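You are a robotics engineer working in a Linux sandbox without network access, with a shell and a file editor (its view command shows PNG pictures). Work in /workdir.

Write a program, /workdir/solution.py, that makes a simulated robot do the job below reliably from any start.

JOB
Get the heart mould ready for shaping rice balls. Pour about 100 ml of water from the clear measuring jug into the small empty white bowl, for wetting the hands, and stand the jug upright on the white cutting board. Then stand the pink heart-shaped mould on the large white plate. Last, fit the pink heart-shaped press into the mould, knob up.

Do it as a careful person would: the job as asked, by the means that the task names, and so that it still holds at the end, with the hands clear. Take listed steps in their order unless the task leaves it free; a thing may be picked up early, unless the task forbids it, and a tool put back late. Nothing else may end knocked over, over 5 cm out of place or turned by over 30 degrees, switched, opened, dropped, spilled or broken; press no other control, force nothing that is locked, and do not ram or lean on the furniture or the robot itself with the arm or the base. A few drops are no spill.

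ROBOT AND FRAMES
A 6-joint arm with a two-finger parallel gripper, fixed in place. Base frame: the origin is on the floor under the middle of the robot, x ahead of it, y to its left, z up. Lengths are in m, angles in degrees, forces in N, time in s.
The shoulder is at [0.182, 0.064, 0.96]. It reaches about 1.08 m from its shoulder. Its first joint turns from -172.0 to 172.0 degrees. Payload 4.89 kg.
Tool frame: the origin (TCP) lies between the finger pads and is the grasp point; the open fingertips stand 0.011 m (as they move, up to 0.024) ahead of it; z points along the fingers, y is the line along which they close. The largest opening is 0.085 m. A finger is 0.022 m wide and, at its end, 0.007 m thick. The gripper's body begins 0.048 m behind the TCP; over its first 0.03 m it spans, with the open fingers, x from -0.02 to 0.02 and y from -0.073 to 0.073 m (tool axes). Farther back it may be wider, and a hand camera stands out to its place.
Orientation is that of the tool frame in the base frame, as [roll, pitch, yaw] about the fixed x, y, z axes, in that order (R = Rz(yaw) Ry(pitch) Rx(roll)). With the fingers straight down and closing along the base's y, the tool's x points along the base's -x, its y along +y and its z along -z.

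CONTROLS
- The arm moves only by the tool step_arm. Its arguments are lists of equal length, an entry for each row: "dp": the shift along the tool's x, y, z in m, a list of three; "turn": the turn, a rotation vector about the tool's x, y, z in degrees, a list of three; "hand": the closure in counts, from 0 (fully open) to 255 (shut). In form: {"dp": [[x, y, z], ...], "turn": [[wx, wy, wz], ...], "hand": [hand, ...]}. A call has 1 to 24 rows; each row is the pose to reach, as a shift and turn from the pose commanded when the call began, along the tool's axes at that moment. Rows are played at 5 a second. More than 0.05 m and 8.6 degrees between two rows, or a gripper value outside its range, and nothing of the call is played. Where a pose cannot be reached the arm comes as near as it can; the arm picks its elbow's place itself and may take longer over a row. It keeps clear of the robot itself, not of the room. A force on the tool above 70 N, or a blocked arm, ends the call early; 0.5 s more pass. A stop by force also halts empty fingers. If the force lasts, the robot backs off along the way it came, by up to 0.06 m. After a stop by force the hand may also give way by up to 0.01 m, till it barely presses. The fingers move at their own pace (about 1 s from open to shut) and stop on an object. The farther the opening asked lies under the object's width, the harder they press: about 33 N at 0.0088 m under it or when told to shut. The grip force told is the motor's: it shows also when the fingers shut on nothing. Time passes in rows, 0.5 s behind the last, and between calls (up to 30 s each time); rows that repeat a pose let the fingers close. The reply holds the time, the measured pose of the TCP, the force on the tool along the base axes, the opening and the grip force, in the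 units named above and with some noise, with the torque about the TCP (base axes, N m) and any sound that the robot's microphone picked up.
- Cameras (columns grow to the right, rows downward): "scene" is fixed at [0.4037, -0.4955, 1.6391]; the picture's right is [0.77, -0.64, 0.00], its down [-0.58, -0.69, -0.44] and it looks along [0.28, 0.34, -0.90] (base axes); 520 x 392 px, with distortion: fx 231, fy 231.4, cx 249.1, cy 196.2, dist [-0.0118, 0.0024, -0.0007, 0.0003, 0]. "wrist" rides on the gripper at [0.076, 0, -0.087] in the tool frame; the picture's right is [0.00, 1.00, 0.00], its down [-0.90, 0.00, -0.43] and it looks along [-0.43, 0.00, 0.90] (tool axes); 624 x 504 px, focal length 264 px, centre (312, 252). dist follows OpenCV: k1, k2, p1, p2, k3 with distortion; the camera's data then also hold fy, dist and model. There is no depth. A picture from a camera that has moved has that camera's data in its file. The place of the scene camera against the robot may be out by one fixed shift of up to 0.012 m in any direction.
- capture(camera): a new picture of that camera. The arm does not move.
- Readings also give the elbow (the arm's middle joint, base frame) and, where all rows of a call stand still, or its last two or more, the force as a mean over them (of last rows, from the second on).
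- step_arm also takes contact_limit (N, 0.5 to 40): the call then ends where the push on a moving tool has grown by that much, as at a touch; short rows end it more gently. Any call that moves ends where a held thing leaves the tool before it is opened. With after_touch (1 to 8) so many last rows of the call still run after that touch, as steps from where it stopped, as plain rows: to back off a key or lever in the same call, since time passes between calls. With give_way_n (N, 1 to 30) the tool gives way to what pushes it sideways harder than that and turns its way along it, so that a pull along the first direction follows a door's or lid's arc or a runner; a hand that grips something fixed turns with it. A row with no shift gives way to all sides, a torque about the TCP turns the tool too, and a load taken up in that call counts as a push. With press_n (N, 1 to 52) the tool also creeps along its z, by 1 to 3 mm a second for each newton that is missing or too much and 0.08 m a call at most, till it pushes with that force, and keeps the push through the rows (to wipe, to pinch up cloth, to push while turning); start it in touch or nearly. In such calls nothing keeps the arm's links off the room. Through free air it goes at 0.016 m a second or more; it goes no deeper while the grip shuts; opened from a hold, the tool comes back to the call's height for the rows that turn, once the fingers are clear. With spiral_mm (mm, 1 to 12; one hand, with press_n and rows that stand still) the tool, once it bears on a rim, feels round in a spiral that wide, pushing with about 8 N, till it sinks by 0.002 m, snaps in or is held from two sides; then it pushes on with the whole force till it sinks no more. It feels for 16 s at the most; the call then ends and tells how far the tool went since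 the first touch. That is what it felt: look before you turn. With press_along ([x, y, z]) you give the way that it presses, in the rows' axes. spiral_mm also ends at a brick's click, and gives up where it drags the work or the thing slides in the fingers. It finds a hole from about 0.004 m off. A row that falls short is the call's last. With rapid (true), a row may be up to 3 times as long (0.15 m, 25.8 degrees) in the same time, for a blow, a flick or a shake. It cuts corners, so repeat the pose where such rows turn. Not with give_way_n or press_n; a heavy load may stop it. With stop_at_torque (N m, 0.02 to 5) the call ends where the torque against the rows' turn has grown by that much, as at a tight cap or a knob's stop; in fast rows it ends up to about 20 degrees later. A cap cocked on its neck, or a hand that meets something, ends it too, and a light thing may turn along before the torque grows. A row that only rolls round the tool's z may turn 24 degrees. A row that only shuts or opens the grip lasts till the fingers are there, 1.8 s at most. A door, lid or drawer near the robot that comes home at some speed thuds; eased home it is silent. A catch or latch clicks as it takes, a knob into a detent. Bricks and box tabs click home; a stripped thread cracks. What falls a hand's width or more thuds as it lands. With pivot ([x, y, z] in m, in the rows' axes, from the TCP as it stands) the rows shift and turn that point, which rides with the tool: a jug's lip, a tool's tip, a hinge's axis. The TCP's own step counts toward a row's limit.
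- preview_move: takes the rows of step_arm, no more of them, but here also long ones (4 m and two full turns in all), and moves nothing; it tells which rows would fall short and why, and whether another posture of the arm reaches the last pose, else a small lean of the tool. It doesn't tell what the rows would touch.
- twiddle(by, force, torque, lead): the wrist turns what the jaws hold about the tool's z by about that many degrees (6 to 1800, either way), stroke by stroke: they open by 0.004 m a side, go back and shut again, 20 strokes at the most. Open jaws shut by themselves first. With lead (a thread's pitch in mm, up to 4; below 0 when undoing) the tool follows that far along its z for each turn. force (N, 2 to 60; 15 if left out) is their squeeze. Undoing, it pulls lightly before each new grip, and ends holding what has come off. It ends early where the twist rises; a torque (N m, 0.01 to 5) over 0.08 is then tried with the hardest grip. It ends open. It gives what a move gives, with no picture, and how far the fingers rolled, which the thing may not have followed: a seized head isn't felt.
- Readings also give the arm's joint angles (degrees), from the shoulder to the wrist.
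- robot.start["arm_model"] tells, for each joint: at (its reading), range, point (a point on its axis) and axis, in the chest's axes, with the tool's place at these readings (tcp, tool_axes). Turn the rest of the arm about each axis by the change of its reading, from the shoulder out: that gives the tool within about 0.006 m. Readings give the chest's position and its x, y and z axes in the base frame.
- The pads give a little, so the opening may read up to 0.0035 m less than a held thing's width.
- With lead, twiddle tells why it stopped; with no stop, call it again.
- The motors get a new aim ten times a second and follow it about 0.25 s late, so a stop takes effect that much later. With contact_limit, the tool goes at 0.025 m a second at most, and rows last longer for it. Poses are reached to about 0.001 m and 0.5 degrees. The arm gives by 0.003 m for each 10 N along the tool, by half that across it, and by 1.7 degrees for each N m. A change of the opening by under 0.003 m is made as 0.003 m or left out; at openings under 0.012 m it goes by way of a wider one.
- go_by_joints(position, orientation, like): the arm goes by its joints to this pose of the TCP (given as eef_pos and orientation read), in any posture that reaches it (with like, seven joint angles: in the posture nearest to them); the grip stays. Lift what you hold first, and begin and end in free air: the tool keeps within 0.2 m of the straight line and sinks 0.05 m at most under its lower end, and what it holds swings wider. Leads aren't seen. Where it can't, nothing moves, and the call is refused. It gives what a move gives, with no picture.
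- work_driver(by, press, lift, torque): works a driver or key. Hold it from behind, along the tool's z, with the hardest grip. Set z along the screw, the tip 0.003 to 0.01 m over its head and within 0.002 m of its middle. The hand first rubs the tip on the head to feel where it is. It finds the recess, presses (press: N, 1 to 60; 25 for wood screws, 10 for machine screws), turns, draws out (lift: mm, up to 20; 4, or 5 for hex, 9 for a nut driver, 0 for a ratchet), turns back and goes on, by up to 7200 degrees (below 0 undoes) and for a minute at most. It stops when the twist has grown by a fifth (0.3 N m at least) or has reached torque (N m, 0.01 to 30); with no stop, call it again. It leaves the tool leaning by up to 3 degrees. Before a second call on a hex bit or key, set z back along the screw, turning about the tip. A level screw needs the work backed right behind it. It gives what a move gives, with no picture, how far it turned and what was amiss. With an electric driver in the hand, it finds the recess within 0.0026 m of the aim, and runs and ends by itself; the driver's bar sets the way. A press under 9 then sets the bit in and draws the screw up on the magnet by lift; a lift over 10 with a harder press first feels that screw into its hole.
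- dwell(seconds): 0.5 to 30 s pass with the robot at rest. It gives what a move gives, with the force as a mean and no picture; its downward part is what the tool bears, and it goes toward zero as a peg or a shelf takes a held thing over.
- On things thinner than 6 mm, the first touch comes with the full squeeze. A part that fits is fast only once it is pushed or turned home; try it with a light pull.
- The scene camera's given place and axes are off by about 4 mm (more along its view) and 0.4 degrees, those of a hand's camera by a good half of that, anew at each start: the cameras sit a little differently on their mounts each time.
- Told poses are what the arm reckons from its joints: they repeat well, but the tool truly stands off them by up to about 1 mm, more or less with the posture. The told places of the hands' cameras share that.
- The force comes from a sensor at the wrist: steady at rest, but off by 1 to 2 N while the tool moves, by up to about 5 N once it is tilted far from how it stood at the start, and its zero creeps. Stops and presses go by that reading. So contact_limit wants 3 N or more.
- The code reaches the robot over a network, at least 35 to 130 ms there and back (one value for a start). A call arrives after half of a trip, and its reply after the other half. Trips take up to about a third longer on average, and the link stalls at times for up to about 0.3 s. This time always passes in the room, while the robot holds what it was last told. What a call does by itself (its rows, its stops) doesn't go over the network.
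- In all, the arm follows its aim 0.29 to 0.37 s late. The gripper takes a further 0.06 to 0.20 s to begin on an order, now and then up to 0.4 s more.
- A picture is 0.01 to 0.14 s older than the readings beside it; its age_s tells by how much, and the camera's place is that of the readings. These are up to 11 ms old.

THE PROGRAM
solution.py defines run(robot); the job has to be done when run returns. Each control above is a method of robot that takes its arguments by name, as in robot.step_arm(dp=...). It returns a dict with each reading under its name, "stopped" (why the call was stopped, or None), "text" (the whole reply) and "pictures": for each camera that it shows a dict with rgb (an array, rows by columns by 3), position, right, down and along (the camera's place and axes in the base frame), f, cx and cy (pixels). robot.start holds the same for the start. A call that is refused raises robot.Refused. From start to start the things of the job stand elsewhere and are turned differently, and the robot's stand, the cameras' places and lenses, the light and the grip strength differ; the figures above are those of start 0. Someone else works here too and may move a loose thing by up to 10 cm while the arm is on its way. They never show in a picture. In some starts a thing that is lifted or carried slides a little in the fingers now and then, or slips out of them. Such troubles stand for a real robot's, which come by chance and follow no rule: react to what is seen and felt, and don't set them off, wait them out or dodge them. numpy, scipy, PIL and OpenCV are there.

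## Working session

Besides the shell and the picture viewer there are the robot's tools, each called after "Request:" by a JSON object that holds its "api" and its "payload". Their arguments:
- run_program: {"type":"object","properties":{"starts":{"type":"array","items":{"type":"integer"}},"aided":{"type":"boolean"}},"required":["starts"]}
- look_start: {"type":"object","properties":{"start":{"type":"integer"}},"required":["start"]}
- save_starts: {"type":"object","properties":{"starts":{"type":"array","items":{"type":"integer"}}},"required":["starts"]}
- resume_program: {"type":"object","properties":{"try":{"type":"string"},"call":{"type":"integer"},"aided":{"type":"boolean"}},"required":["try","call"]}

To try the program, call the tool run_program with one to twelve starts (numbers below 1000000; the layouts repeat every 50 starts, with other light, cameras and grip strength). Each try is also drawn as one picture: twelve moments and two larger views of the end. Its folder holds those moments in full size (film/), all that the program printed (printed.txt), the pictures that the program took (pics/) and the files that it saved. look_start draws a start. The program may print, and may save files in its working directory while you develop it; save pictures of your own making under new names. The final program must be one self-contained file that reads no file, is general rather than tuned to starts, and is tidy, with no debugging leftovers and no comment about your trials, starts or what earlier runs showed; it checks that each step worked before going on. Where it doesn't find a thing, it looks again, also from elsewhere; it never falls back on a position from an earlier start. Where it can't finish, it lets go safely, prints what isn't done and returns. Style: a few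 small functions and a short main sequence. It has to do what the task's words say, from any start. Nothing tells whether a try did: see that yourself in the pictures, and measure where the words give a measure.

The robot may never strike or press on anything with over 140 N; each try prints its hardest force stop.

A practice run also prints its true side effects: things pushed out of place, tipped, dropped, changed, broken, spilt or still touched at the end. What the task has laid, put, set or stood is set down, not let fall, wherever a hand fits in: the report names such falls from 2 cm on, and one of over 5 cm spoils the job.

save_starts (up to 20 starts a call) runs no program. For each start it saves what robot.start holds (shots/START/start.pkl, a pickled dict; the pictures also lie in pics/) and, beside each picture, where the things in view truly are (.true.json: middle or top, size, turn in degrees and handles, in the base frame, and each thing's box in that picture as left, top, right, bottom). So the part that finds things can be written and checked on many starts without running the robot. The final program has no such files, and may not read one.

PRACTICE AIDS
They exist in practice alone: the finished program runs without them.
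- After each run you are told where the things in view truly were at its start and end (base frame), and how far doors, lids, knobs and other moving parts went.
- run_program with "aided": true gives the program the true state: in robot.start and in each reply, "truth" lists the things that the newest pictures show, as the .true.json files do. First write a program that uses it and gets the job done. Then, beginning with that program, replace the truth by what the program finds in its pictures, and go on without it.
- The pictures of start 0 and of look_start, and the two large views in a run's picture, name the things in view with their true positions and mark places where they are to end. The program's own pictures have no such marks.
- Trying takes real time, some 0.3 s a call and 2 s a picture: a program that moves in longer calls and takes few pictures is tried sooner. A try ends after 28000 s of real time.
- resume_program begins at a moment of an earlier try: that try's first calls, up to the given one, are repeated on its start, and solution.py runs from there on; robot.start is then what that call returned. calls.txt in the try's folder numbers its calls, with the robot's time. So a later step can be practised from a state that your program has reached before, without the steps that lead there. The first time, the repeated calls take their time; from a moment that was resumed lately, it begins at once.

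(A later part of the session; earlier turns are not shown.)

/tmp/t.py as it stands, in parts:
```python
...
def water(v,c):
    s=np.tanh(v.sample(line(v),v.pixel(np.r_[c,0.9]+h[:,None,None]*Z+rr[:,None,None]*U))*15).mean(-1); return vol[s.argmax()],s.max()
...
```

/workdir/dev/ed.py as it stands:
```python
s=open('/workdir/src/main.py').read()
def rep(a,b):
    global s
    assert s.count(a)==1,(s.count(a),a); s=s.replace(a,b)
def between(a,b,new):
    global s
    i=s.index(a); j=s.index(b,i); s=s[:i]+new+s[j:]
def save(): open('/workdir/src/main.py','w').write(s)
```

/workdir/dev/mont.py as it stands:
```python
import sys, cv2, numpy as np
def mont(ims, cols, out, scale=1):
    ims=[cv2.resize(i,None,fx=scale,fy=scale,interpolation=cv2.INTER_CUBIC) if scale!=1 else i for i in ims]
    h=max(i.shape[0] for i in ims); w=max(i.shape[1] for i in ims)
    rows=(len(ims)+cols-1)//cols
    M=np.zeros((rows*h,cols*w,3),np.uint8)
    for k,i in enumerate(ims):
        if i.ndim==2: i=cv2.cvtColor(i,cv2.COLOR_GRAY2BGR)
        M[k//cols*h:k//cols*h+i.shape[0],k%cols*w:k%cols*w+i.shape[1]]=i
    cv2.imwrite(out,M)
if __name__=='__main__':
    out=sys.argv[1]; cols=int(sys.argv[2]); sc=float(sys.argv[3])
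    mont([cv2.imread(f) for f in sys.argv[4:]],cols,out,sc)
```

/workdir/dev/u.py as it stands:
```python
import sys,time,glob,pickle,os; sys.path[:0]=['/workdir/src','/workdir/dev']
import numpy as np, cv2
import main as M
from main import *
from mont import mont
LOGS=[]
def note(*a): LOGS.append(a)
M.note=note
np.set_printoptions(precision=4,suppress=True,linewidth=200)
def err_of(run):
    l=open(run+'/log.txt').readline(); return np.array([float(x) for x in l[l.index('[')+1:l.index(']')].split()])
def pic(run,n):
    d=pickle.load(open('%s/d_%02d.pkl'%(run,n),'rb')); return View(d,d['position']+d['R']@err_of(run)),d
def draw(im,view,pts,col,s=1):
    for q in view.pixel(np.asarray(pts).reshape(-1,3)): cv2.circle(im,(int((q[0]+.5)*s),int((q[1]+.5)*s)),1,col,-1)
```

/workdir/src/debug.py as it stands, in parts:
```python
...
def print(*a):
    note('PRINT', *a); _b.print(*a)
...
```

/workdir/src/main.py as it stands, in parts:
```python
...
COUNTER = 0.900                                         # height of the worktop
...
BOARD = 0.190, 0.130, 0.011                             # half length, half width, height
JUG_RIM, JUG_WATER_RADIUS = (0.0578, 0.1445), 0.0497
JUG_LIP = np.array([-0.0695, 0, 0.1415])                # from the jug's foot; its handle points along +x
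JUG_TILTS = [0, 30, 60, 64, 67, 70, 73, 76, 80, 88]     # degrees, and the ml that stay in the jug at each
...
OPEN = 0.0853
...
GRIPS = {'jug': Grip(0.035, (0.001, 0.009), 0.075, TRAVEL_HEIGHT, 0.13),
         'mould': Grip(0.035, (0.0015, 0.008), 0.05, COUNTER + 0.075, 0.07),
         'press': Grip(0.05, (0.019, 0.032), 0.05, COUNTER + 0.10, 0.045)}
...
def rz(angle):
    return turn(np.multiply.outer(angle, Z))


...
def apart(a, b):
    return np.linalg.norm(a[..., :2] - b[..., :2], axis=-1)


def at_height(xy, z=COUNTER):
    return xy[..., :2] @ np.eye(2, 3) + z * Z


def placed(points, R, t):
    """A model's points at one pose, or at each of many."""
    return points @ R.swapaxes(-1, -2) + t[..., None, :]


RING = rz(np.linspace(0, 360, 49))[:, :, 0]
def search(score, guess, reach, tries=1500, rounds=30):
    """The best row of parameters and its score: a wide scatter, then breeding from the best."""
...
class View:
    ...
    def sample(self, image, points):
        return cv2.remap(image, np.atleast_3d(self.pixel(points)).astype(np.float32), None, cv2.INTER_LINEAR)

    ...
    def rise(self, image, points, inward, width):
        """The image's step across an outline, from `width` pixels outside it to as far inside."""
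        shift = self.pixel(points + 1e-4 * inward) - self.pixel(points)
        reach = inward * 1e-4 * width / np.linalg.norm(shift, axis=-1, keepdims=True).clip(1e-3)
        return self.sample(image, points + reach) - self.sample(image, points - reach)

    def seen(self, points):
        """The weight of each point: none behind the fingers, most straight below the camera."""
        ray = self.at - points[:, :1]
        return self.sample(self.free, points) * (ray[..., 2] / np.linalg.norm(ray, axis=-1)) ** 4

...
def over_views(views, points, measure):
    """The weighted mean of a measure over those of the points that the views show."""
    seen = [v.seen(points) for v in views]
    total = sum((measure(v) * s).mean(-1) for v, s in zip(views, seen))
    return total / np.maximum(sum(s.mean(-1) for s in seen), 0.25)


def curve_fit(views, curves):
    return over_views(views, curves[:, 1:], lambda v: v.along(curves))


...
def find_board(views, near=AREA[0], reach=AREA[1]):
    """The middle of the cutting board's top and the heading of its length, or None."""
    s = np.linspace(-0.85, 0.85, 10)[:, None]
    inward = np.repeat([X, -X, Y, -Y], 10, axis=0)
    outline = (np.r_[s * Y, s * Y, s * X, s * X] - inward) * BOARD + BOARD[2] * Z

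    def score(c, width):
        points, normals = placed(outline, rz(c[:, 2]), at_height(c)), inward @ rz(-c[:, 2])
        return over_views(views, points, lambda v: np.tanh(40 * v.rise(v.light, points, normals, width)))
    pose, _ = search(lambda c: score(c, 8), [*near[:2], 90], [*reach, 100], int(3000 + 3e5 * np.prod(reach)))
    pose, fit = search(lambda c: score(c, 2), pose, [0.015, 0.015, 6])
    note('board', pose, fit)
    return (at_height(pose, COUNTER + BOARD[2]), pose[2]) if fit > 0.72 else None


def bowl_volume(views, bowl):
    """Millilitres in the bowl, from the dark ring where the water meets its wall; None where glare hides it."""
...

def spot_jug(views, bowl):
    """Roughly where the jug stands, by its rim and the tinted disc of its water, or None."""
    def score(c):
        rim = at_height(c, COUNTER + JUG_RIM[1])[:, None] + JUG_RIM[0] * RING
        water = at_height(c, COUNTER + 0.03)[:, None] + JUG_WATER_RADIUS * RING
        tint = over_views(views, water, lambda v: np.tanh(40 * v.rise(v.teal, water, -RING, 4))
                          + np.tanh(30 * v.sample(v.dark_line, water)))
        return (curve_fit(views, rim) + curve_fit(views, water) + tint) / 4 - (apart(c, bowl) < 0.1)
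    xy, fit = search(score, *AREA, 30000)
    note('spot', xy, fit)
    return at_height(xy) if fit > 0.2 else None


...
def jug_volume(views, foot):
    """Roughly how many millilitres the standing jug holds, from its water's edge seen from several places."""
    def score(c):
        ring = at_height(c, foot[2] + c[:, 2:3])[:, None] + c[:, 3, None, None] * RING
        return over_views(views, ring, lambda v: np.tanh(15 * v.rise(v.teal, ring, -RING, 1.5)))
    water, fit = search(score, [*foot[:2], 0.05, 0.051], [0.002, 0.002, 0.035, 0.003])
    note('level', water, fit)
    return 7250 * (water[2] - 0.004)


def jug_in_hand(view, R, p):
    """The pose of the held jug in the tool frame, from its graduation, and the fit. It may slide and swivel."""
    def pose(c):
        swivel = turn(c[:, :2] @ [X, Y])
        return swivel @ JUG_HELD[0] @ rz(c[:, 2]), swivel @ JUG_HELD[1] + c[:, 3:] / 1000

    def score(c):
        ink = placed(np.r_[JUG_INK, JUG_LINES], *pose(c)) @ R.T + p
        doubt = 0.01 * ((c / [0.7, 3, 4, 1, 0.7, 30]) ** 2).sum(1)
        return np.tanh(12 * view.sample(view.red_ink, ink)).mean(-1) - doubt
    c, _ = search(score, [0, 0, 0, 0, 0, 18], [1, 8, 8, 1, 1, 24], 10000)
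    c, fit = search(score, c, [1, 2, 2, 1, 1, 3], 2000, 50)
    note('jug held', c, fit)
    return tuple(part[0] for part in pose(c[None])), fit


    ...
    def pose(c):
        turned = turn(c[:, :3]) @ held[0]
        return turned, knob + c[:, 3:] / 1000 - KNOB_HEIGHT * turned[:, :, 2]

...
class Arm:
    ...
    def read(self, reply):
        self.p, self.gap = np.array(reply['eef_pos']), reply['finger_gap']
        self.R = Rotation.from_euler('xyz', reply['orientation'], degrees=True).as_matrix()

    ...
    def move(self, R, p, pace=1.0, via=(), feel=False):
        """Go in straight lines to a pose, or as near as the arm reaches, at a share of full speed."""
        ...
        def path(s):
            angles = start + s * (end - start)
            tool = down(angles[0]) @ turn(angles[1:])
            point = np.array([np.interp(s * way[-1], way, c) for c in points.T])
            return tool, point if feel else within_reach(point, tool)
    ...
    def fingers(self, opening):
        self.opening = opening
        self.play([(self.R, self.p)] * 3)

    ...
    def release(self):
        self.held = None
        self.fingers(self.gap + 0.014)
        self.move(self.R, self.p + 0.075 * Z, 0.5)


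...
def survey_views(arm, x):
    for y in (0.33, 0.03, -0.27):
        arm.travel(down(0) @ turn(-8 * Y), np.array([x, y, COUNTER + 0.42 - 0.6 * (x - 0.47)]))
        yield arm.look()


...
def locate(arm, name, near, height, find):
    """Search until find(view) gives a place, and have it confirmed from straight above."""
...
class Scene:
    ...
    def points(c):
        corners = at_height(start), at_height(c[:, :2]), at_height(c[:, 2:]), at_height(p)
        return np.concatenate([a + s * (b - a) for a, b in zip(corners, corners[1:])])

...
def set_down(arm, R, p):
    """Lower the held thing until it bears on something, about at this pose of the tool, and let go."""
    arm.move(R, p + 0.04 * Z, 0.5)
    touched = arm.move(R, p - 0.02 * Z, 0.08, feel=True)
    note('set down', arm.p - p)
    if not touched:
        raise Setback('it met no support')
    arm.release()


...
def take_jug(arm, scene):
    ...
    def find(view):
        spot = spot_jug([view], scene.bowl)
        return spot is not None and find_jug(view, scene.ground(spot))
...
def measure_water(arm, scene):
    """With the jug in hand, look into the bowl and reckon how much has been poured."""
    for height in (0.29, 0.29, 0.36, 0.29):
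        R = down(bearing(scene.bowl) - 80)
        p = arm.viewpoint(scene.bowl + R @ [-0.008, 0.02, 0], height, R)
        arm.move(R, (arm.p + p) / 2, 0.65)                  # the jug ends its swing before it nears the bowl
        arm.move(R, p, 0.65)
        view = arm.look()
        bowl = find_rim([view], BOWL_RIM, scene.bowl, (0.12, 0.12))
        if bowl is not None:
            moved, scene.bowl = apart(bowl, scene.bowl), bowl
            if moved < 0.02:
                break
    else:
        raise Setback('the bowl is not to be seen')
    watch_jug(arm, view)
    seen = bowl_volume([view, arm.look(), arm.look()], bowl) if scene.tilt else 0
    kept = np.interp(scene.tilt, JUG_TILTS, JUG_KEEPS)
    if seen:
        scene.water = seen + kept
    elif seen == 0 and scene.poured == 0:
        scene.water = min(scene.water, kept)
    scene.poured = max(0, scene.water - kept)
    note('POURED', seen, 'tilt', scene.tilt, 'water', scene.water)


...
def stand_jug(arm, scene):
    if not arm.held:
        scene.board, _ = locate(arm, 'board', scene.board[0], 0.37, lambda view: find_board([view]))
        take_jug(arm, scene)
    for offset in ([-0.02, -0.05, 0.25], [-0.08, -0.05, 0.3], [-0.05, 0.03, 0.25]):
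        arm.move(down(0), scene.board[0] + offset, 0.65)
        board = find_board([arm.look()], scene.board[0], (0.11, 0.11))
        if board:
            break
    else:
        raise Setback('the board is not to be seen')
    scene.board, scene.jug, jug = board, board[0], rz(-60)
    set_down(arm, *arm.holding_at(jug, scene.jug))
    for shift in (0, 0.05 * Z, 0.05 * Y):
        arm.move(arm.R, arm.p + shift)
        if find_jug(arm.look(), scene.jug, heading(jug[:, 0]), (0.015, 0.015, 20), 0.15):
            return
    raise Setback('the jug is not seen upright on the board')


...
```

```bash
cd /workdir && sed -n 15,40p runs/033_start19/calls.txt | tr '\n' ';'; ls runs/033_start19/film; grep -v "board \[" runs/033_start19/log.txt | cut -c1-140 | sed -n 82,110p; python - <<'E'
import sys; sys.path.insert(0,'dev')
from u import *
r='runs/033_start19'
v,d=pic(r,6); print(d['tcp'],d['gap'],d['all']['measuring jug'])
F=sorted(glob.glob(r+'/film/*.png'))
mont([pic(r,n)[1]['rgb'][...,::-1] for n in (6,10)]+[cv2.imread(f) for f in F[1:3]],2,'view/a.png',1.1)
E
```

```text
15 36.5 s step_arm;16 41.2 s step_arm;17 45.8 s step_arm;18 47.8 s step_arm;19 47.9 s capture;20 49.8 s dwell;21 53.2 s step_arm;22 56.4 s step_arm;23 58.0 s step_arm;24 59.6 s dwell;25 61.0 s step_arm;26 62.6 s dwell;27 63.8 s step_arm;28 65.0 s step_arm;29 66.5 s step_arm;30 68.0 s step_arm;31 69.7 s dwell;32 70.8 s step_arm;33 72.0 s step_arm;34 73.6 s step_arm;35 77.5 s step_arm;36 79.2 s dwell;37 81.0 s dwell;38 82.7 s step_arm;39 85.9 s step_arm;40 86.0 s capture;00_0s.png
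01_32s.png
02_65s.png
03_90s.png
04_116s.png
05_148s.png
06_200s.png
07_250s.png
08_313s.png
09_398s.png
10_524s.png
11_615s.png
 310.2 c173 p62 spot [ 0.3932 -0.2295] 0.467
 310.2 c173 p62 jug [  0.4132  -0.2495 140.0942] 0.293
 313.1 c175 p63 spot [ 0.3783 -0.2159] 0.609
 313.1 c175 p63 jug [ 0.3958 -0.2325 64.079 ] 0.406
 316.1 c177 p64 spot [ 0.5216 -0.3052] 0.334
 316.1 c177 p64 jug [   0.5228   -0.3061 -174.4881] 0.504
 319.2 c179 p65 spot [ 0.3942 -0.2297] 0.461
 319.2 c179 p65 jug [  0.4142  -0.2497 139.2256] 0.291
 324.9 c181 p66 spot [0.7596 0.2759] 0.216
 324.9 c181 p66 jug [  0.7765   0.2673 -48.3666] 0.248
 328.5 c183 p67 spot [ 0.5243 -0.3008] 0.298
 328.5 c183 p67 jug [   0.5228   -0.3063 -174.7882] 0.613
 332.8 c185 p68 spot [ 0.3926 -0.2301] 0.437
 332.8 c185 p68 jug [  0.4121  -0.2492 137.7914] 0.279
 336.1 c187 p69 spot [ 0.3642 -0.3551] 0.351
 336.1 c187 p69 jug [ 0.3659 -0.3508 93.1398] 0.288
 341.2 c189 p70 spot [0.4582 0.3012] 0.275
 341.2 c189 p70 jug [ 0.4543  0.3115 91.0861] 0.505
 344.6 c191 p71 spot [0.3433 0.2318] 0.518
 344.6 c191 p71 jug [  0.3633   0.241  153.6761] 0.367
 347.5 c193 p72 spot [0.3393 0.1328] 0.265
 347.5 c193 p72 jug [  0.3541   0.1457 133.4242] 0.374
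 354.8 c196 p73 jug [  0.3506   0.1499 128.4849] 0.086
 354.8 c196 p73 PRINT stand_jug: it has moved, or something is in the way
 360.2 c199 p73 STEP stand_jug
 374.3 c204 p75 spot [0.3336 0.0298] 0.239
 374.3 c204 p75 jug [  0.3322   0.0443 123.0204] 0.382
 377.2 c206 p76 spot [ 0.33   -0.0542] 0.193
 380.0 c208 p77 spot [0.3363 0.0253] 0.292
[ 0.6036 -0.0205  1.1   ] 0.0031 {'name': 'measuring jug', 'centre': [0.642, -0.018, 1.009], 'size': [0.173, 0.12, 0.145], 'yaw': -130.0, 'tilt': 6, 'foot_top_z': [0.925, 1.092], 'handles': [[0.591, -0.079, 1.023]]}
```

View /workdir/view/a.png

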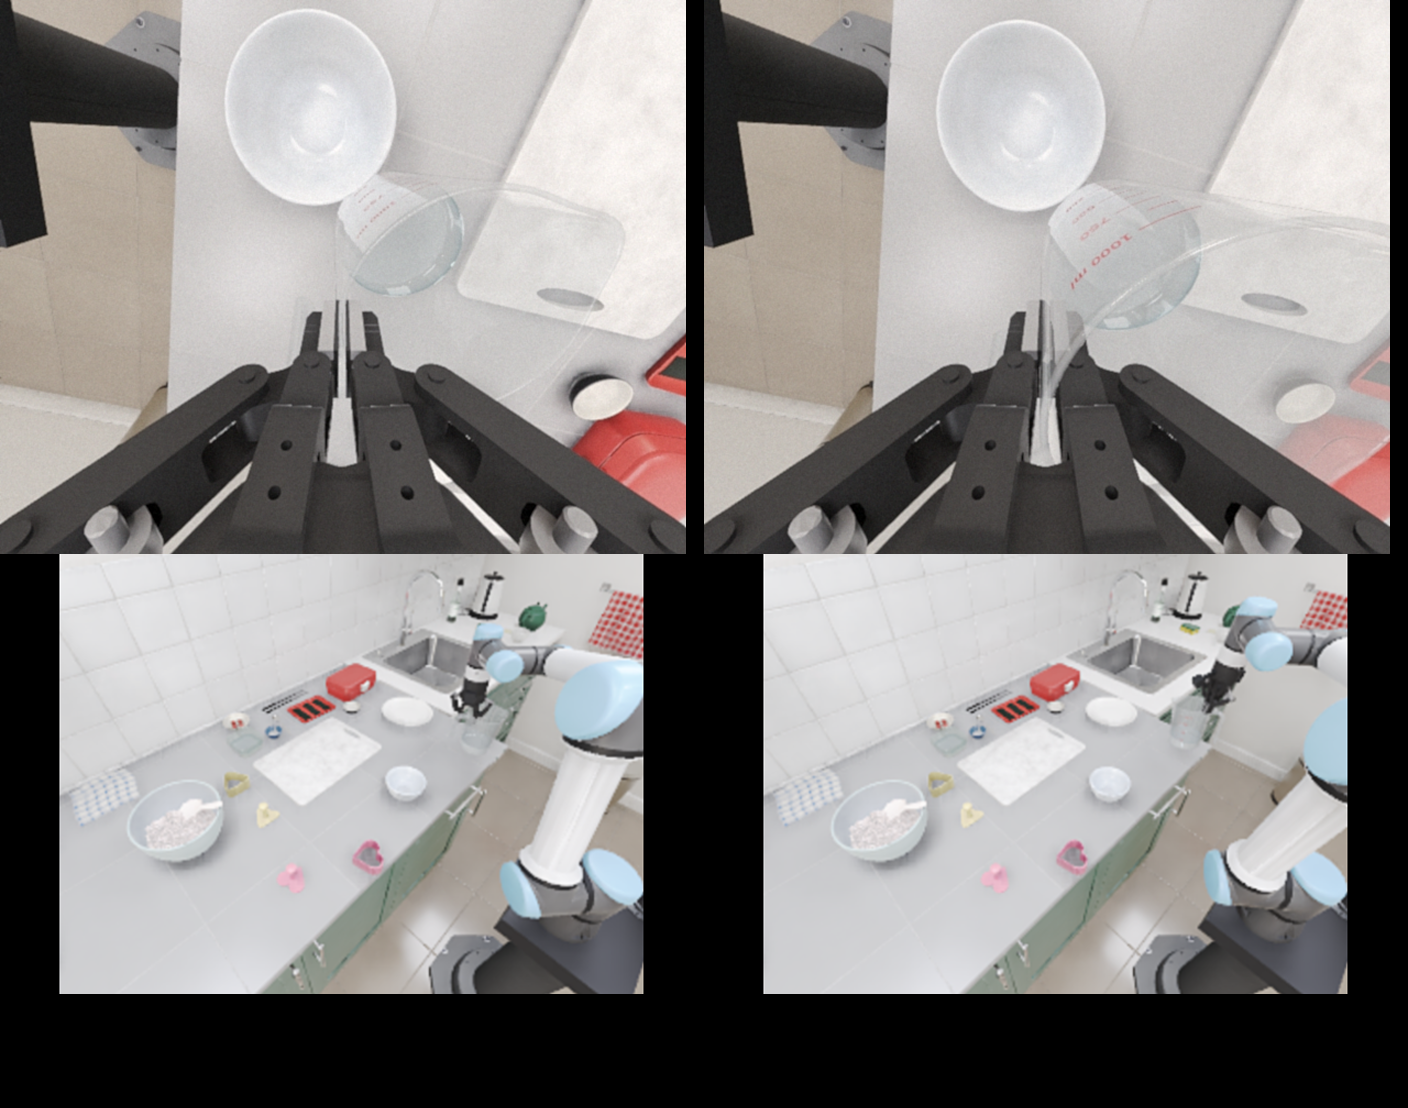

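```bash
cd /workdir && export OMP_NUM_THREADS=1 && cat > dev/boardt.py <<'E'
import sys; sys.path.insert(0,'dev')
from u import *
import re
f=lambda s:np.array([float(x) for x in s.split()])
s = np.linspace(-0.85, 0.85, 10)[:, None]
inward = np.repeat([X, -X, Y, -Y], 10, axis=0)
outline = (np.r_[s * Y, s * Y, s * X, s * X] - inward) * BOARD + BOARD[2] * Z
def sides(views,pose):
    P,N=placed(outline,rz(pose[2]),at_height(pose)).reshape(4,10,3),(inward@rz(-pose[2])).reshape(4,10,3)
    out=[]
    num=sum((np.tanh(40*v.rise(v.light,P,N,2))*v.seen(P)).mean(-1) for v in views); den=sum(v.seen(P).mean(-1) for v in views)
    return num/np.maximum(den,1e-3),den
for r in sorted(glob.glob('runs/03[123]*')+glob.glob('runs/029_start11[2-6]')):
    L=open(r+'/log.txt').read()
    for n,b,fit in re.findall(r' p(\d+) board \[(.*?)\] (\S+)',L):
        n=int(n)
        if float(fit)<0.7 or not os.path.exists('%s/d_%02d.pkl'%(r,n)): continue
        survey=n in(2,) or (n==5 and '112' in r)
        if not survey and re.search(r' p%d rim 0.100'%n,L): continue
        V=[pic(r,k)[0] for k in ((n-2,n-1,n) if survey else (n,))]
        a,w=sides(V,f(b)); print(r[5:],n,f(b).round(2),fit,a.round(2),w.round(2))
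E
python dev/boardt.py
```

```text
029_start112 5 [  0.38  -0.56 180.97] 0.763 [0.92 0.   0.06 1.  ] [0.69 0.   0.23 0.02]
029_start113 2 [ 0.82  0.08 89.9 ] 0.995 [1.   1.   0.97 1.  ] [0.46 0.43 0.31 1.12]
029_start113 25 [ 0.82  0.08 91.49] 0.992 [1.   1.   0.96 1.  ] [0.42 0.28 0.33 0.8 ]
029_start114 2 [ 0.81  0.13 91.45] 1.000 [1. 1. 1. 1.] [0.45 0.37 0.31 1.15]
029_start114 19 [ 0.82  0.13 91.47] 0.980 [1.   0.82 0.92 0.84] [0.4  0.28 0.31 0.78]
029_start115 2 [ 0.8   0.11 87.43] 1.000 [1. 1. 1. 1.] [0.52 0.38 0.34 1.24]
029_start115 19 [ 0.8   0.11 87.22] 0.923 [1.   0.98 0.66 1.  ] [0.42 0.28 0.33 0.81]
029_start116 2 [ 0.81  0.13 91.82] 0.999 [1.   1.   0.99 1.  ] [0.45 0.36 0.33 1.12]
029_start116 24 [ 0.82  0.13 91.69] 0.973 [1.   0.96 0.91 0.82] [0.4  0.27 0.36 0.8 ]
031_start112 149 [ 0.81  0.08 91.64] 0.774 [0.95 0.46 0.88 0.36] [0.41 0.29 0.36 0.79]
031_start116 2 [ 0.81  0.13 91.17] 0.991 [1.   0.97 0.99 1.  ] [0.46 0.37 0.33 1.13]
031_start116 21 [ 0.82  0.13 91.31] 0.918 [1.   0.89 0.52 1.  ] [0.41 0.28 0.32 0.79]
031_start126 53 [ 0.77  0.08 91.24] 0.950 [1.   1.   0.73 1.  ] [0.4  0.27 0.36 0.8 ]
031_start73 93 [ 0.82  0.08 91.78] 0.987 [1.   0.99 0.9  0.9 ] [0.41 0.28 0.32 0.78]
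032_start117 2 [ 0.81  0.13 92.55] 0.990 [1.   0.97 1.   1.  ] [0.47 0.4  0.3  1.12]
032_start117 19 [ 0.82  0.13 91.75] 0.979 [1.   0.99 0.89 1.  ] [0.41 0.29 0.33 0.8 ]
032_start118 2 [ 0.82  0.08 91.7 ] 1.000 [1. 1. 1. 1.] [0.45 0.44 0.31 1.09]
032_start118 19 [ 0.82  0.08 91.47] 0.989 [1.   1.   0.95 1.  ] [0.41 0.27 0.33 0.8 ]
032_start119 2 [ 0.86  0.12 90.49] 1.000 [1. 1. 1. 1.] [0.37 0.28 0.26 0.98]
032_start119 19 [ 0.86  0.13 91.54] 0.917 [1.   0.92 0.71 1.  ] [0.41 0.27 0.37 0.8 ]
032_start120 2 [ 0.82  0.13 90.81] 0.995 [1.   0.99 1.   1.  ] [0.44 0.39 0.3  1.11]
032_start120 20 [ 0.82  0.13 91.93] 0.982 [1.   0.98 0.94 1.  ] [0.4  0.29 0.36 0.77]
032_start121 2 [ 0.79  0.14 93.05] 0.994 [1.   0.96 0.97 1.  ] [0.51 0.46 0.35 1.23]
032_start121 19 [ 0.79  0.15 92.63] 0.971 [1.   0.98 0.89 0.87] [0.41 0.28 0.37 0.81]
032_start122 2 [ 0.81  0.08 92.42] 0.999 [1. 1. 1. 1.] [0.46 0.37 0.32 1.11]
032_start122 25 [ 0.81  0.08 90.95] 0.992 [1.   0.97 1.   1.  ] [0.41 0.29 0.32 0.78]
032_start123 2 [ 0.82  0.08 89.89] 1.000 [1. 1. 1. 1.] [0.47 0.36 0.31 1.14]
032_start123 19 [ 0.82  0.08 91.21] 0.962 [1.   0.99 0.86 0.99] [0.41 0.28 0.4  0.78]
032_start124 2 [ 0.86  0.12 90.28] 0.989 [1.   0.99 0.96 1.  ] [0.37 0.29 0.28 0.98]
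032_start124 19 [ 0.87  0.13 91.61] 0.908 [1.   0.94 0.58 1.  ] [0.41 0.27 0.36 0.81]
032_start125 2 [ 0.82  0.08 91.73] 1.000 [1.   1.   0.99 1.  ] [0.45 0.37 0.32 1.09]
032_start125 19 [ 0.82  0.08 91.69] 0.992 [1.   0.98 0.97 1.  ] [0.41 0.28 0.33 0.79]
032_start127 2 [ 0.77  0.03 90.89] 0.996 [1.   1.   0.97 1.  ] [0.54 0.55 0.4  1.27]
032_start127 19 [ 0.77  0.03 91.25] 0.978 [1.  1.  0.9 1. ] [0.42 0.28 0.33 0.8 ]
032_start128 2 [ 0.86  0.03 90.33] 0.996 [1.   1.   0.98 1.  ] [0.38 0.39 0.26 0.94]
032_start128 19 [ 0.86  0.03 91.55] 0.931 [1.   1.   0.69 1.  ] [0.4  0.28 0.36 0.79]
032_start129 2 [ 0.77  0.05 92.23] 1.000 [1. 1. 1. 1.] [0.54 0.55 0.39 1.28]
032_start129 22 [ 0.77  0.05 92.7 ] 0.986 [1.   0.99 0.94 1.  ] [0.4  0.28 0.32 0.79]
033_start19 2 [ 0.86  0.13 90.57] 0.982 [1.   0.96 0.97 0.99] [0.37 0.29 0.27 0.98]
033_start19 37 [  0.34   0.19 157.29] 0.727 [0.69 0.   0.75 0.  ] [0.84 0.   0.27 0.  ]
033_start19 40 [  0.36  -0.5  179.5 ] 0.751 [0.82 0.   0.62 0.49] [0.84 0.   0.27 0.09]
033_start19 41 [ 0.52 -0.27  1.42] 0.963 [1.   0.92 0.95 0.  ] [0.08 0.07 0.89 0.  ]
033_start19 48 [  0.34   0.19 157.29] 0.700 [0.62 0.   0.76 0.97] [0.84 0.   0.36 0.04]
033_start19 49 [  0.33  -0.22 178.58] 0.753 [0.73 0.   0.64 1.  ] [0.79 0.   0.17 0.03]
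033_start19 50 [ 0.33  0.04 52.62] 0.848 [0.99 0.   0.8  0.  ] [0.29 0.   0.97 0.  ]
033_start19 52 [  0.4   -0.49 180.75] 0.825 [0.89 0.   0.79 0.64] [0.84 0.   0.36 0.14]
033_start19 53 [ 0.52 -0.27  1.1 ] 0.939 [1.   0.94 0.85 0.  ] [0.08 0.14 0.89 0.  ]
033_start19 57 [ 0.81  0.19 -0.6 ] 0.750 [0.81 1.   0.34 0.61] [0.46 0.12 0.2  0.6 ]
033_start19 59 [ 0.86  0.13 91.66] 1.000 [1.   0.   1.   0.95] [0.31 0.   0.37 0.49]
033_start19 61 [ 0.87  0.13 91.4 ] 1.000 [1. 0. 1. 1.] [0.47 0.   0.4  0.53]
033_start19 74 [ 0.86  0.13 91.88] 1.000 [1. 0. 1. 1.] [0.48 0.   0.4  0.54]
033_start19 90 [ 0.86  0.13 91.71] 1.000 [1. 0. 1. 1.] [0.48 0.   0.4  0.54]
033_start19 105 [ 0.86  0.13 91.3 ] 1.000 [1. 0. 1. 1.] [0.48 0.   0.4  0.47]
033_start19 121 [ 0.87  0.13 91.23] 1.000 [1. 0. 1. 1.] [0.48 0.   0.4  0.54]
033_start26 59 [0.71 0.14 1.18] 0.744 [0.74 1.   0.25 0.69] [0.14 0.15 0.12 0.94]
033_start26 71 [ 0.77  0.08 91.25] 0.987 [1.   0.53 1.   0.96] [0.33 0.55 0.36 0.49]
033_start26 83 [ 0.77  0.08 91.6 ] 0.990 [0.79 0.97 1.   0.88] [0.53 0.21 0.56 0.34]
033_start26 104 [ 0.77  0.08 91.25] 0.950 [1.   0.92 0.62 0.98] [0.41 0.28 0.32 0.78]
```

```bash
cd /workdir && export OMP_NUM_THREADS=1 && python - <<'E'
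import sys; sys.path.insert(0,'dev')
from ed import *
rep('''    """The middle of the cutting board's top and the heading of its length, or None."""''','''    """The middle of the cutting board's top and the heading of its length, or None. Its four sides count alike."""''')
rep('''        points, normals = placed(outline, rz(c[:, 2]), at_height(c)), inward @ rz(-c[:, 2])
        return over_views(views, points, lambda v: np.tanh(40 * v.rise(v.light, points, normals, width)))
''','''        points, normals = placed(outline, rz(c[:, 2]), at_height(c)), inward @ rz(-c[:, 2])
        sides, normals = points.reshape(-1, 10, 3), normals.reshape(-1, 10, 3)
        fits = over_views(views, sides, lambda v: np.tanh(40 * v.rise(v.light, sides, normals, width)))
        return fits.reshape(-1, 4).mean(1)
''')
rep("pose[2]) if fit > 0.72 else None\n\n\ndef bowl_volume","pose[2]) if fit > 0.65 else None\n\n\ndef bowl_volume")
rep('''        scene.board, _ = locate(arm, 'board', scene.board[0], 0.37, lambda view: find_board([view]))
''','''        scene.board = find_board(list(survey_views(arm, 0.47))) or scene.board
''')
# jug spotting by its present level
rep('''def spot_jug(views, bowl):''','''def spot_jug(views, bowl, poured=0):''')
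rep('''        water = at_height(c, COUNTER + 0.03)[:, None] + JUG_WATER_RADIUS * RING
''','''        water = at_height(c, COUNTER + 0.03 - poured / JUG_ML_PER_M)[:, None] + JUG_WATER_RADIUS * RING
''')
rep("spot = spot_jug([view], scene.bowl)","spot = spot_jug([view], scene.bowl, scene.poured)")
rep("return 7250 * (water[2] - 0.004)","return JUG_ML_PER_M * (water[2] - 0.004)")
rep('''JUG_RIM, JUG_WATER_RADIUS = (0.0578, 0.1445), 0.0497
''','''JUG_RIM, JUG_WATER_RADIUS, JUG_ML_PER_M = (0.0578, 0.1445), 0.0497, 7250
''')
rep("c, _ = search(score, [0, 0, 0, 0, 0, 18], [1, 8, 8, 1, 1, 24], 10000)","c, _ = search(score, [0, 0, 0, 0, 0, 29], [1, 8, 8, 1, 1, 35], 15000)")
rep("doubt = 0.01 * ((c / [0.7, 3, 4, 1, 0.7, 30]) ** 2).sum(1)","doubt = 0.01 * ((c / [0.7, 3, 4, 1, 0.7, 50]) ** 2).sum(1)")
rep('''        scene.water = seen + kept
''','''        scene.water = (scene.water + seen + kept) / 2 if scene.poured > 15 else seen + kept
''')
rep("    scene.poured = max(0, scene.water - kept)\n","    scene.poured = seen or max(0, scene.water - kept)\n")
rep("self.fingers(self.gap + 0.014)","self.fingers(min(OPEN, self.gap + 0.014))")
rep("    arm.move(R, p + 0.04 * Z, 0.5)\n    touched","    arm.move(R, p + GRIPS[arm.thing].approach * Z, 0.5)\n    touched")
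save()
E
python - <<'E'
import sys; sys.path.insert(0,'/workdir/dev')
from u import *
import re
f=lambda s:np.array([float(x) for x in s.split()])
def last(): return [np.round(x,3) if not isinstance(x,str) else x for x in LOGS[-1]]
r='runs/029_start112'
for ns in ((0,1,2),(3,4,5),(6,7,8),(9,10,11),(49,10,18),(15,50,52)):
    find_board([pic(r,n)[0] for n in ns]); print('112',ns,last())
find_board([pic(r,35)[0]],np.array([0.38,-0.559]),(0.11,0.11)); print('false in hand',last())
find_board([pic('runs/031_start112',k)[0] for k in (min(range(138,150),key=lambda k:pic('runs/031_start112',k)[1]['rgb'].mean()),)],np.array([0.814,0.08]),(0.11,0.11)); print('112 in hand',last())
r='runs/033_start19'
for n in (29,30,31): find_board([pic(r,n)[0]],np.array([0.55,0.33]),(0.11,0.11)); print('false in hand',last())
find_board([pic(r,n)[0] for n in (34,35,36)]); print('resurvey',last())
for n in (62,63,65,68): 
    spot_jug([pic(r,n)[0]],np.array([0.559,0.055,.9]),116); print(n,last())
v,d=pic(r,6); jug_in_hand(v,d['R'],d['tcp']); print(last())
v,d=pic('runs/029_start116',7); jug_in_hand(v,d['R'],d['tcp']); print(last())
for r in sorted(glob.glob('runs/032*')):
    L=open(r+'/log.txt').read()
    (n0,b0,_),(n1,b1,_)=re.findall(r' p(\d+) board \[(.*?)\] (\S+)',L)[:2]
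    find_board([pic(r,k)[0] for k in (0,1,2)]); a=last(); find_board([pic(r,int(n1))[0]],f(b0),(0.11,0.11)); print(r[5:],a,last())
E
```

```text
112 (0, 1, 2) ['board', array([ 0.42 , -0.253, 87.481]), np.float64(0.446)]
112 (3, 4, 5) ['board', array([ 0.782, -0.461, 13.676]), np.float64(0.421)]
112 (6, 7, 8) ['board', array([ 0.492, -0.252, 90.636]), np.float64(0.564)]
112 (9, 10, 11) ['board', array([ 0.423, -0.468, 89.364]), np.float64(0.524)]
112 (49, 10, 18) ['board', array([ 0.815,  0.08 , 91.378]), np.float64(0.921)]
112 (15, 50, 52) ['board', array([ 0.815,  0.082, 92.435]), np.float64(0.791)]
false in hand ['board', array([  0.288,  -0.655, 117.761]), np.float64(0.598)]
112 in hand ['board', array([ 0.813,  0.081, 91.627]), np.float64(0.777)]
false in hand ['board', array([  0.465,   0.342, 105.854]), np.float64(0.566)]
false in hand ['board', array([ 0.447,  0.279, 22.907]), np.float64(0.558)]
false in hand ['board', array([ 0.446,  0.317, 89.914]), np.float64(0.543)]
resurvey ['board', array([ 0.861,  0.127, 91.11 ]), np.float64(0.995)]
62 ['spot', array([ 0.523, -0.307]), np.float64(0.562)]
63 ['spot', array([ 0.374, -0.214]), np.float64(0.576)]
65 ['spot', array([ 0.524, -0.306]), np.float64(0.565)]
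68 ['spot', array([ 0.524, -0.306]), np.float64(0.566)]
['jug held', array([ 0.236,  1.574,  0.719,  0.14 , -0.032, 61.482]), np.float64(0.094)]
['jug held', array([ 0.186,  0.322,  0.006,  0.137,  0.098, 39.156]), np.float64(0.235)]
032_start117 ['board', array([ 0.815,  0.132, 92.551]), np.float64(1.0)] ['board', array([ 0.816,  0.128, 91.717]), np.float64(0.976)]
032_start118 ['board', array([ 0.818,  0.079, 91.637]), np.float64(1.0)] ['board', array([ 0.82 ,  0.081, 91.478]), np.float64(0.988)]
032_start119 ['board', array([ 0.862,  0.125, 90.471]), np.float64(1.0)] ['board', array([ 0.865,  0.129, 91.531]), np.float64(0.911)]
032_start120 ['board', array([ 0.819,  0.132, 90.786]), np.float64(0.996)] ['board', array([ 0.815,  0.129, 91.95 ]), np.float64(0.981)]
032_start121 ['board', array([ 0.789,  0.143, 93.157]), np.float64(0.992)] ['board', array([ 0.789,  0.146, 92.607]), np.float64(0.964)]
032_start122 ['board', array([ 0.814,  0.085, 92.269]), np.float64(0.999)] ['board', array([ 0.815,  0.08 , 90.946]), np.float64(0.993)]
032_start123 ['board', array([ 0.815,  0.076, 89.844]), np.float64(1.0)] ['board', array([ 0.818,  0.08 , 91.213]), np.float64(0.962)]
032_start124 ['board', array([ 0.863,  0.127, 89.728]), np.float64(0.988)] ['board', array([ 0.865,  0.13 , 91.638]), np.float64(0.899)]
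032_start125 ['board', array([ 0.819,  0.078, 91.683]), np.float64(1.0)] ['board', array([ 0.817,  0.079, 91.658]), np.float64(0.99)]
032_start127 ['board', array([ 0.767,  0.028, 90.89 ]), np.float64(0.995)] ['board', array([ 0.767,  0.029, 91.151]), np.float64(0.979)]
032_start128 ['board', array([ 0.862,  0.031, 90.124]), np.float64(0.995)] ['board', array([ 0.865,  0.032, 91.547]), np.float64(0.926)]
032_start129 ['board', array([ 0.766,  0.055, 92.101]), np.float64(1.0)] ['board', array([ 0.768,  0.055, 92.752]), np.float64(0.984)]
```

```bash
cd /workdir && export OMP_NUM_THREADS=1 && sed -i 's/pose\[2\]) if fit > 0.65 else None/pose[2]) if fit > 0.7 else None/' src/main.py && python - <<'E'
import sys; sys.path.insert(0,'/workdir/dev')
from u import *
r='runs/033_start19'
ims=[]
for n,c in ((62,(0.3932,-0.2295)),(63,(0.374,-0.214)),(69,(0.3642,-0.3551)),(70,(0.4582,0.3012)),(71,(0.3433,0.2318)),(72,(0.3393,0.1328))):
    v,d=pic(r,n); im=d['rgb'][...,::-1].copy(); c=np.array(c)
    draw(im,v,at_height(c,COUNTER+.1445)+.0578*RING,(0,0,255)); draw(im,v,at_height(c,COUNTER+.03)+.0497*RING,(255,0,0)); ims.append(im)
mont(ims,3,'view/a.png',0.85)
E
```

```text
(no output)
```

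View /workdir/view/a.png

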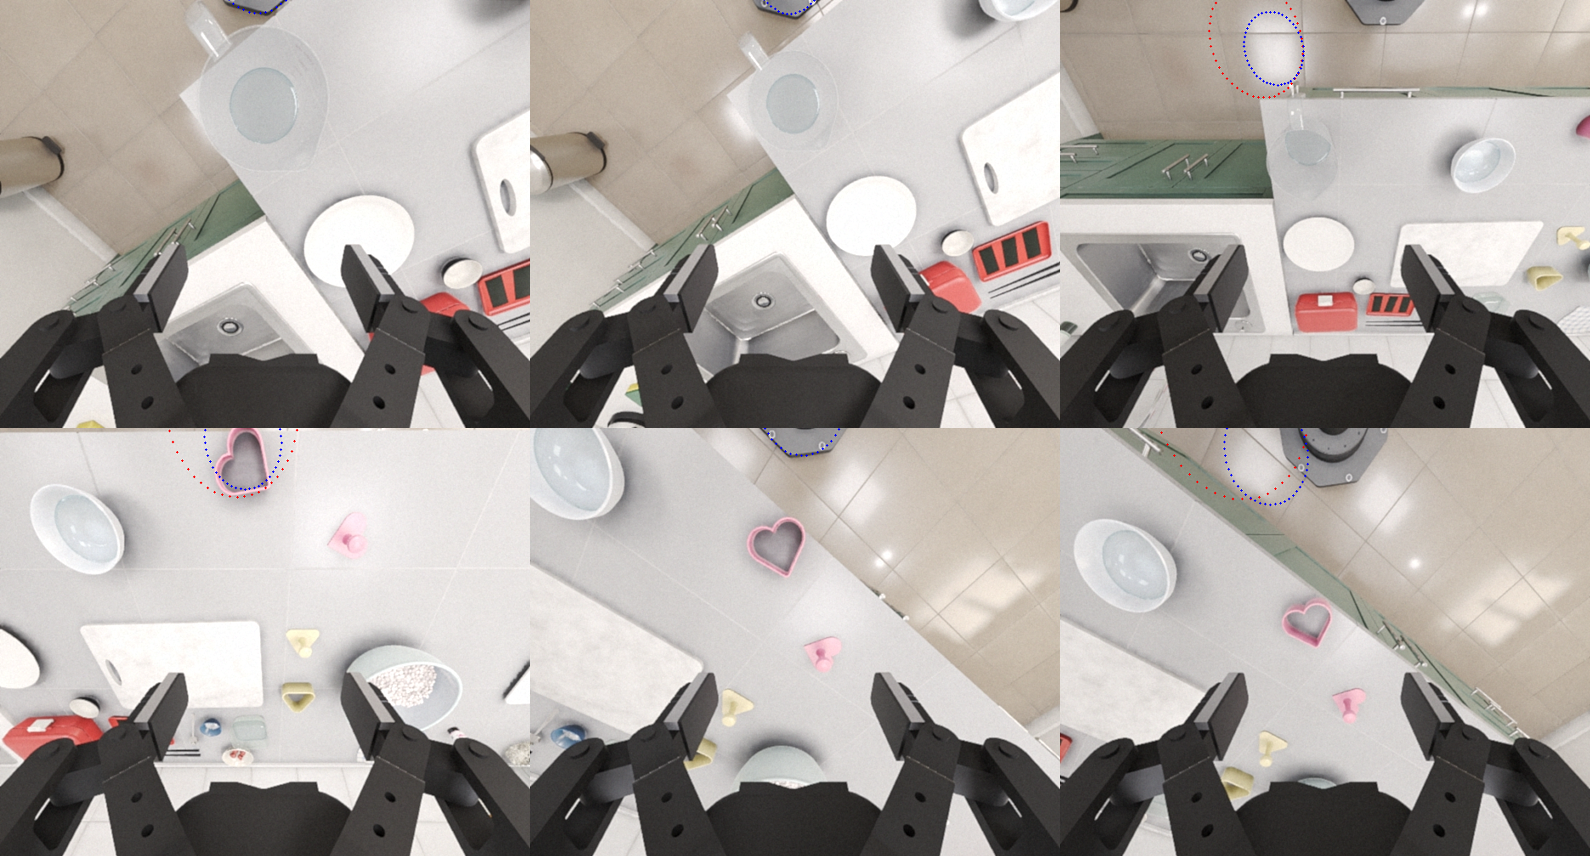

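```bash
cd /workdir && export OMP_NUM_THREADS=1 && python - <<'E'
import sys; sys.path.insert(0,'dev')
from ed import *
rep('''        return (curve_fit(views, rim) + curve_fit(views, water) + tint) / 4 - (apart(c, bowl) < 0.1)
''','''        shown = np.max([v.sample(v.free, water).mean(-1) for v in views], axis=0)
        return shown * (curve_fit(views, rim) + curve_fit(views, water) + tint) / 4 - (apart(c, bowl) < 0.1)
''')
save()
E
cat > dev/spott.py <<'E'
import sys; sys.path.insert(0,'/workdir/dev')
from u import *
import re
f=lambda s:np.array([float(x) for x in s.split()])
def last(): return [np.round(x,3) if not isinstance(x,str) else x for x in LOGS[-1]][1:]
r='runs/033_start19'
for n in (62,63,64,65,67,69,70,71,72): 
    spot_jug([pic(r,n)[0]],np.array([0.559,0.055,.9]),116); print(n,last())
for r in sorted(glob.glob('runs/02[569]*')+glob.glob('runs/032*')):
    L=open(r+'/log.txt').read()
    S=re.findall(r' p(\d+) spot \[(.*?)\] (\S+)',L); bowl=at_height(f(re.findall(r'rim 0.059 \[(.*?)\]',L)[-1]))
    n=int(S[0][0]); s=spot_jug([pic(r,k)[0] for k in (n-2,n-1,n)],bowl)
    print(r[9:],'%.3f'%apart(s,f(S[0][1])),S[0][2],last()[1],end=' | ')
E
cat > dev/heldt.py <<'E'
import sys; sys.path.insert(0,'/workdir/dev')
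from u import *
import re
f=lambda s:np.array([float(x) for x in s.split()])
D=[]
for r in sorted(glob.glob('runs/032*')+glob.glob('runs/029_start1[01][2-6]')+glob.glob('runs/026_start10[24]')+glob.glob('runs/024_start6[02]')):
    L=open(r+'/log.txt').read()
    for n,c,fit in re.findall(r' p(\d+) jug held \[(.*?)\] (\S+)',L):
        v,d=pic(r,int(n)); R=Rotation.from_matrix(v.axes.T@np.array([[0,1,0],[-.9063,0,-.4226],[-.4226,0,.9063]])).as_matrix()
        jug_in_hand(v,d['R'],d['tcp']); _,c2,fit2=LOGS[-1]; D.append(c2-f(c))
        if abs(D[-1][5])>2.5 or abs(D[-1][1])>0.7: print(r[5:],n,f(c).round(1),fit,c2.round(1),round(fit2,3))
print(len(D),np.mean(D,0),np.std(D,0))
E
python dev/spott.py > /tmp/a.txt & python dev/heldt.py; wait; cat /tmp/a.txt
```

```text
029_start103 6 [ 0.3  0.3 -0.1  0.3 -0.  -0.7] 0.356 [ 0.1  1.2  1.7 -0.5  0.1  3.9] 0.352
029_start103 10 [ 0.3  0.7 -0.2  0.2  0.1  0.1] 0.399 [ 0.3  1.3  0.5 -0.  -0.2  2.7] 0.39
029_start112 26 [0.2 0.3 0.1 0.1 0.1 0.1] 0.338 [ 0.1  0.8  0.8  0.2 -0.2  2.6] 0.334
032_start127 16 [ 0.1  0.5  1.8 -0.3 -0.  -0.2] 0.475 [ 0.2  1.1  2.4  0.1 -0.4  2.5] 0.461
220 [ 0.0105 -0.0476 -0.0634 -0.0163  0.0763 -0.2512] [0.0894 0.2365 0.4892 0.3407 0.2843 1.2041]
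62 [array([ 0.523, -0.307]), np.float64(0.562)]
63 [array([ 0.524, -0.306]), np.float64(0.526)]
64 [array([ 0.521, -0.305]), np.float64(0.411)]
65 [array([ 0.524, -0.306]), np.float64(0.565)]
67 [array([ 0.526, -0.308]), np.float64(0.383)]
69 [array([ 0.522, -0.304]), np.float64(0.421)]
70 [array([0.774, 0.273]), np.float64(0.212)]
71 [array([0.363, 0.35 ]), np.float64(0.191)]
72 [array([0.339, 0.129]), np.float64(0.19)]
start65 0.000 0.503 0.503 | start66 0.000 0.585 0.585 | start67 0.000 0.377 0.377 | start68 0.000 0.414 0.414 | start69 0.000 0.467 0.467 | start70 0.000 0.425 0.425 | start71 0.000 0.504 0.503 | start72 0.000 0.545 0.545 | start73 0.000 0.528 0.528 | start74 0.000 0.423 0.423 | start75 0.000 0.590 0.59 | start76 0.000 0.440 0.44 | start100 0.000 0.476 0.476 | start101 0.000 0.373 0.373 | start102 0.000 0.417 0.417 | start103 0.000 0.548 0.548 | start104 0.000 0.547 0.547 | start105 0.000 0.564 0.564 | start106 0.000 0.549 0.549 | start107 0.000 0.555 0.555 | start108 0.000 0.456 0.456 | start77 0.000 0.423 0.423 | start78 0.000 0.354 0.354 | start79 0.000 0.613 0.613 | start101 0.000 0.370 0.374 | start102 0.000 0.418 0.416 | start103 0.000 0.557 0.555 | start109 0.000 0.409 0.403 | start110 0.000 0.601 0.6 | start111 0.000 0.634 0.634 | start112 0.000 0.374 0.375 | start113 0.001 0.523 0.528 | start114 0.001 0.506 0.505 | start115 0.000 0.433 0.434 | start116 0.000 0.576 0.579 | start76 0.001 0.431 0.431 | start117 0.000 0.421 0.421 | start118 0.000 0.450 0.452 | start119 0.000 0.548 0.549 | start120 0.000 0.453 0.453 | start121 0.000 0.569 0.575 | start122 0.000 0.505 0.505 | start123 0.000 0.320 0.318 | start124 0.000 0.440 0.442 | start125 0.000 0.573 0.575 | start127 0.000 0.366 0.367 | start128 0.001 0.403 0.397 | start129 0.000 0.547 0.549 | 
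```

```bash
cd /workdir && export OMP_NUM_THREADS=1 && python - <<'E'
import sys; sys.path.insert(0,'dev')
from ed import *
rep('''    c, fit = search(score, c, [1, 2, 2, 1, 1, 3], 2000, 50)
''','''    for reach in ([1, 2, 2, 1, 1, 6], [0.5, 1, 1, 0.5, 0.5, 2]):
        c, fit = search(score, c, reach, 1500, 40)
''')
save()
E
sed -i 's/^print(len(D)/print(time.process_time(),len(D)/' dev/heldt.py; python dev/heldt.py; grep -n "def let_go" -A22 src/main.py; grep -n "def attempt" -A20 src/main.py
```

```text
029_start103 6 [ 0.3  0.3 -0.1  0.3 -0.  -0.7] 0.356 [ 0.1  1.1  1.7 -0.5  0.1  3.9] 0.352
029_start103 10 [ 0.3  0.7 -0.2  0.2  0.1  0.1] 0.399 [ 0.3  1.2  0.5 -0.  -0.2  2.7] 0.39
029_start112 26 [0.2 0.3 0.1 0.1 0.1 0.1] 0.338 [ 0.1  0.7  0.8  0.1 -0.2  2.6] 0.334
032_start120 13 [ 0.4  0.2  0.4  0.1 -0.1  7. ] 0.483 [ 0.4  0.8  1.2  0.   0.3 10.5] 0.473
032_start127 16 [ 0.1  0.5  1.8 -0.3 -0.  -0.2] 0.475 [ 0.2  1.1  2.4  0.1 -0.4  2.5] 0.461
46.7942637 220 [ 0.0133 -0.0479 -0.06   -0.0198  0.0762 -0.2436] [0.0882 0.2389 0.4909 0.3366 0.2877 1.222 ]
727:def let_go(arm, scene):
728-    """Put back whatever the hand still holds, and clear the hand."""
729-    arm.read(arm.robot.dwell(seconds=1))
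730-    if arm.held and arm.gap > arm.least_gap:
731-        R = down(bearing(arm.p))
732-        if arm.thing == 'jug':
733-            scene.jug = scene.spare_places[0]
734-            R, p = arm.holding_at(rz(bearing(scene.jug) - 140), scene.jug)
735-            arm.move(R, at_height(arm.p, p[2] + 0.1), 0.5)
736-            arm.move(R, p + 0.1 * Z, 0.6)
737-        else:
738-            p = scene.spare_place(arm.thing) - R @ arm.held[1]
739-            arm.move(arm.R, at_height(arm.p, GRIPS[arm.thing].carry_height + 0.025), 0.5)
740-            carry(arm, scene, R, p + 0.04 * Z)
741-        set_down(arm, R, p)
742-    else:
743-        arm.held = None
744-        arm.opening = max(arm.opening, min(OPEN, arm.gap + 0.02))
745-        arm.fingers(arm.opening)
746-        arm.move(arm.R, arm.p + 0.075 * Z * (arm.p[2] < TRAVEL_HEIGHT), 0.5)
747-
748-
749-# ---------------------------------------------------------------- the steps
1009:def attempt(step, arm, scene):
1010-    """Do a step, with several tries. The hand is left empty and clear if it fails."""
1011-    for _ in range(8):
1012-        try:
1013-            note('STEP', step.__name__)
1014-            step(arm, scene)
1015-            return True
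1016-        except (Setback, arm.robot.Refused) as why:
1017-            print(f'{step.__name__}: {why}')
1018-        for _ in range(3):
1019-            try:
1020-                let_go(arm, scene)
1021-                break
1022-            except (Setback, arm.robot.Refused) as why:
1023-                print(f'letting go: {why}')
1024-    return False
1025-
1026-
1027-def run(robot):
1028-    arm, scene = Arm(robot), Scene()
1029-    steps = [(survey, 'finding the things'), (pour_water, 'the water in the bowl'), (stand_jug, 'the jug on the board'),
```

```bash
cd /workdir && export OMP_NUM_THREADS=1 && python - <<'E'
import sys; sys.path.insert(0,'dev')
from ed import *
rep('''    for reach in ([1, 2, 2, 1, 1, 6], [0.5, 1, 1, 0.5, 0.5, 2]):
        c, fit = search(score, c, reach, 1500, 40)
''','''    c, fit = search(score, c, [1, 2, 2, 1, 1, 6], 8000, 50)
''')
rep("[1, 8, 8, 1, 1, 35], 15000)","[1, 8, 8, 1, 1, 35], 20000)")
save()
E
sed -i 's/D.append(c2-f(c))/D.append(np.r_[c2-f(c),fit2-float(fit)])/' dev/heldt.py; python dev/heldt.py
```

```text
029_start103 6 [ 0.3  0.3 -0.1  0.3 -0.  -0.7] 0.356 [ 0.1  1.2  1.7 -0.5  0.1  3.9] 0.352
029_start103 10 [ 0.3  0.7 -0.2  0.2  0.1  0.1] 0.399 [ 0.3  1.3  0.5 -0.  -0.2  2.8] 0.391
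029_start112 26 [0.2 0.3 0.1 0.1 0.1 0.1] 0.338 [ 0.1  0.8  0.8  0.2 -0.2  2.6] 0.334
032_start127 16 [ 0.1  0.5  1.8 -0.3 -0.  -0.2] 0.475 [ 0.2  1.1  2.4  0.1 -0.4  2.4] 0.461
50.162290512 220 [ 0.0133 -0.052  -0.0685 -0.0146  0.0735 -0.2631 -0.006 ] [0.0895 0.2365 0.4879 0.3406 0.2855 1.195  0.0064]
```

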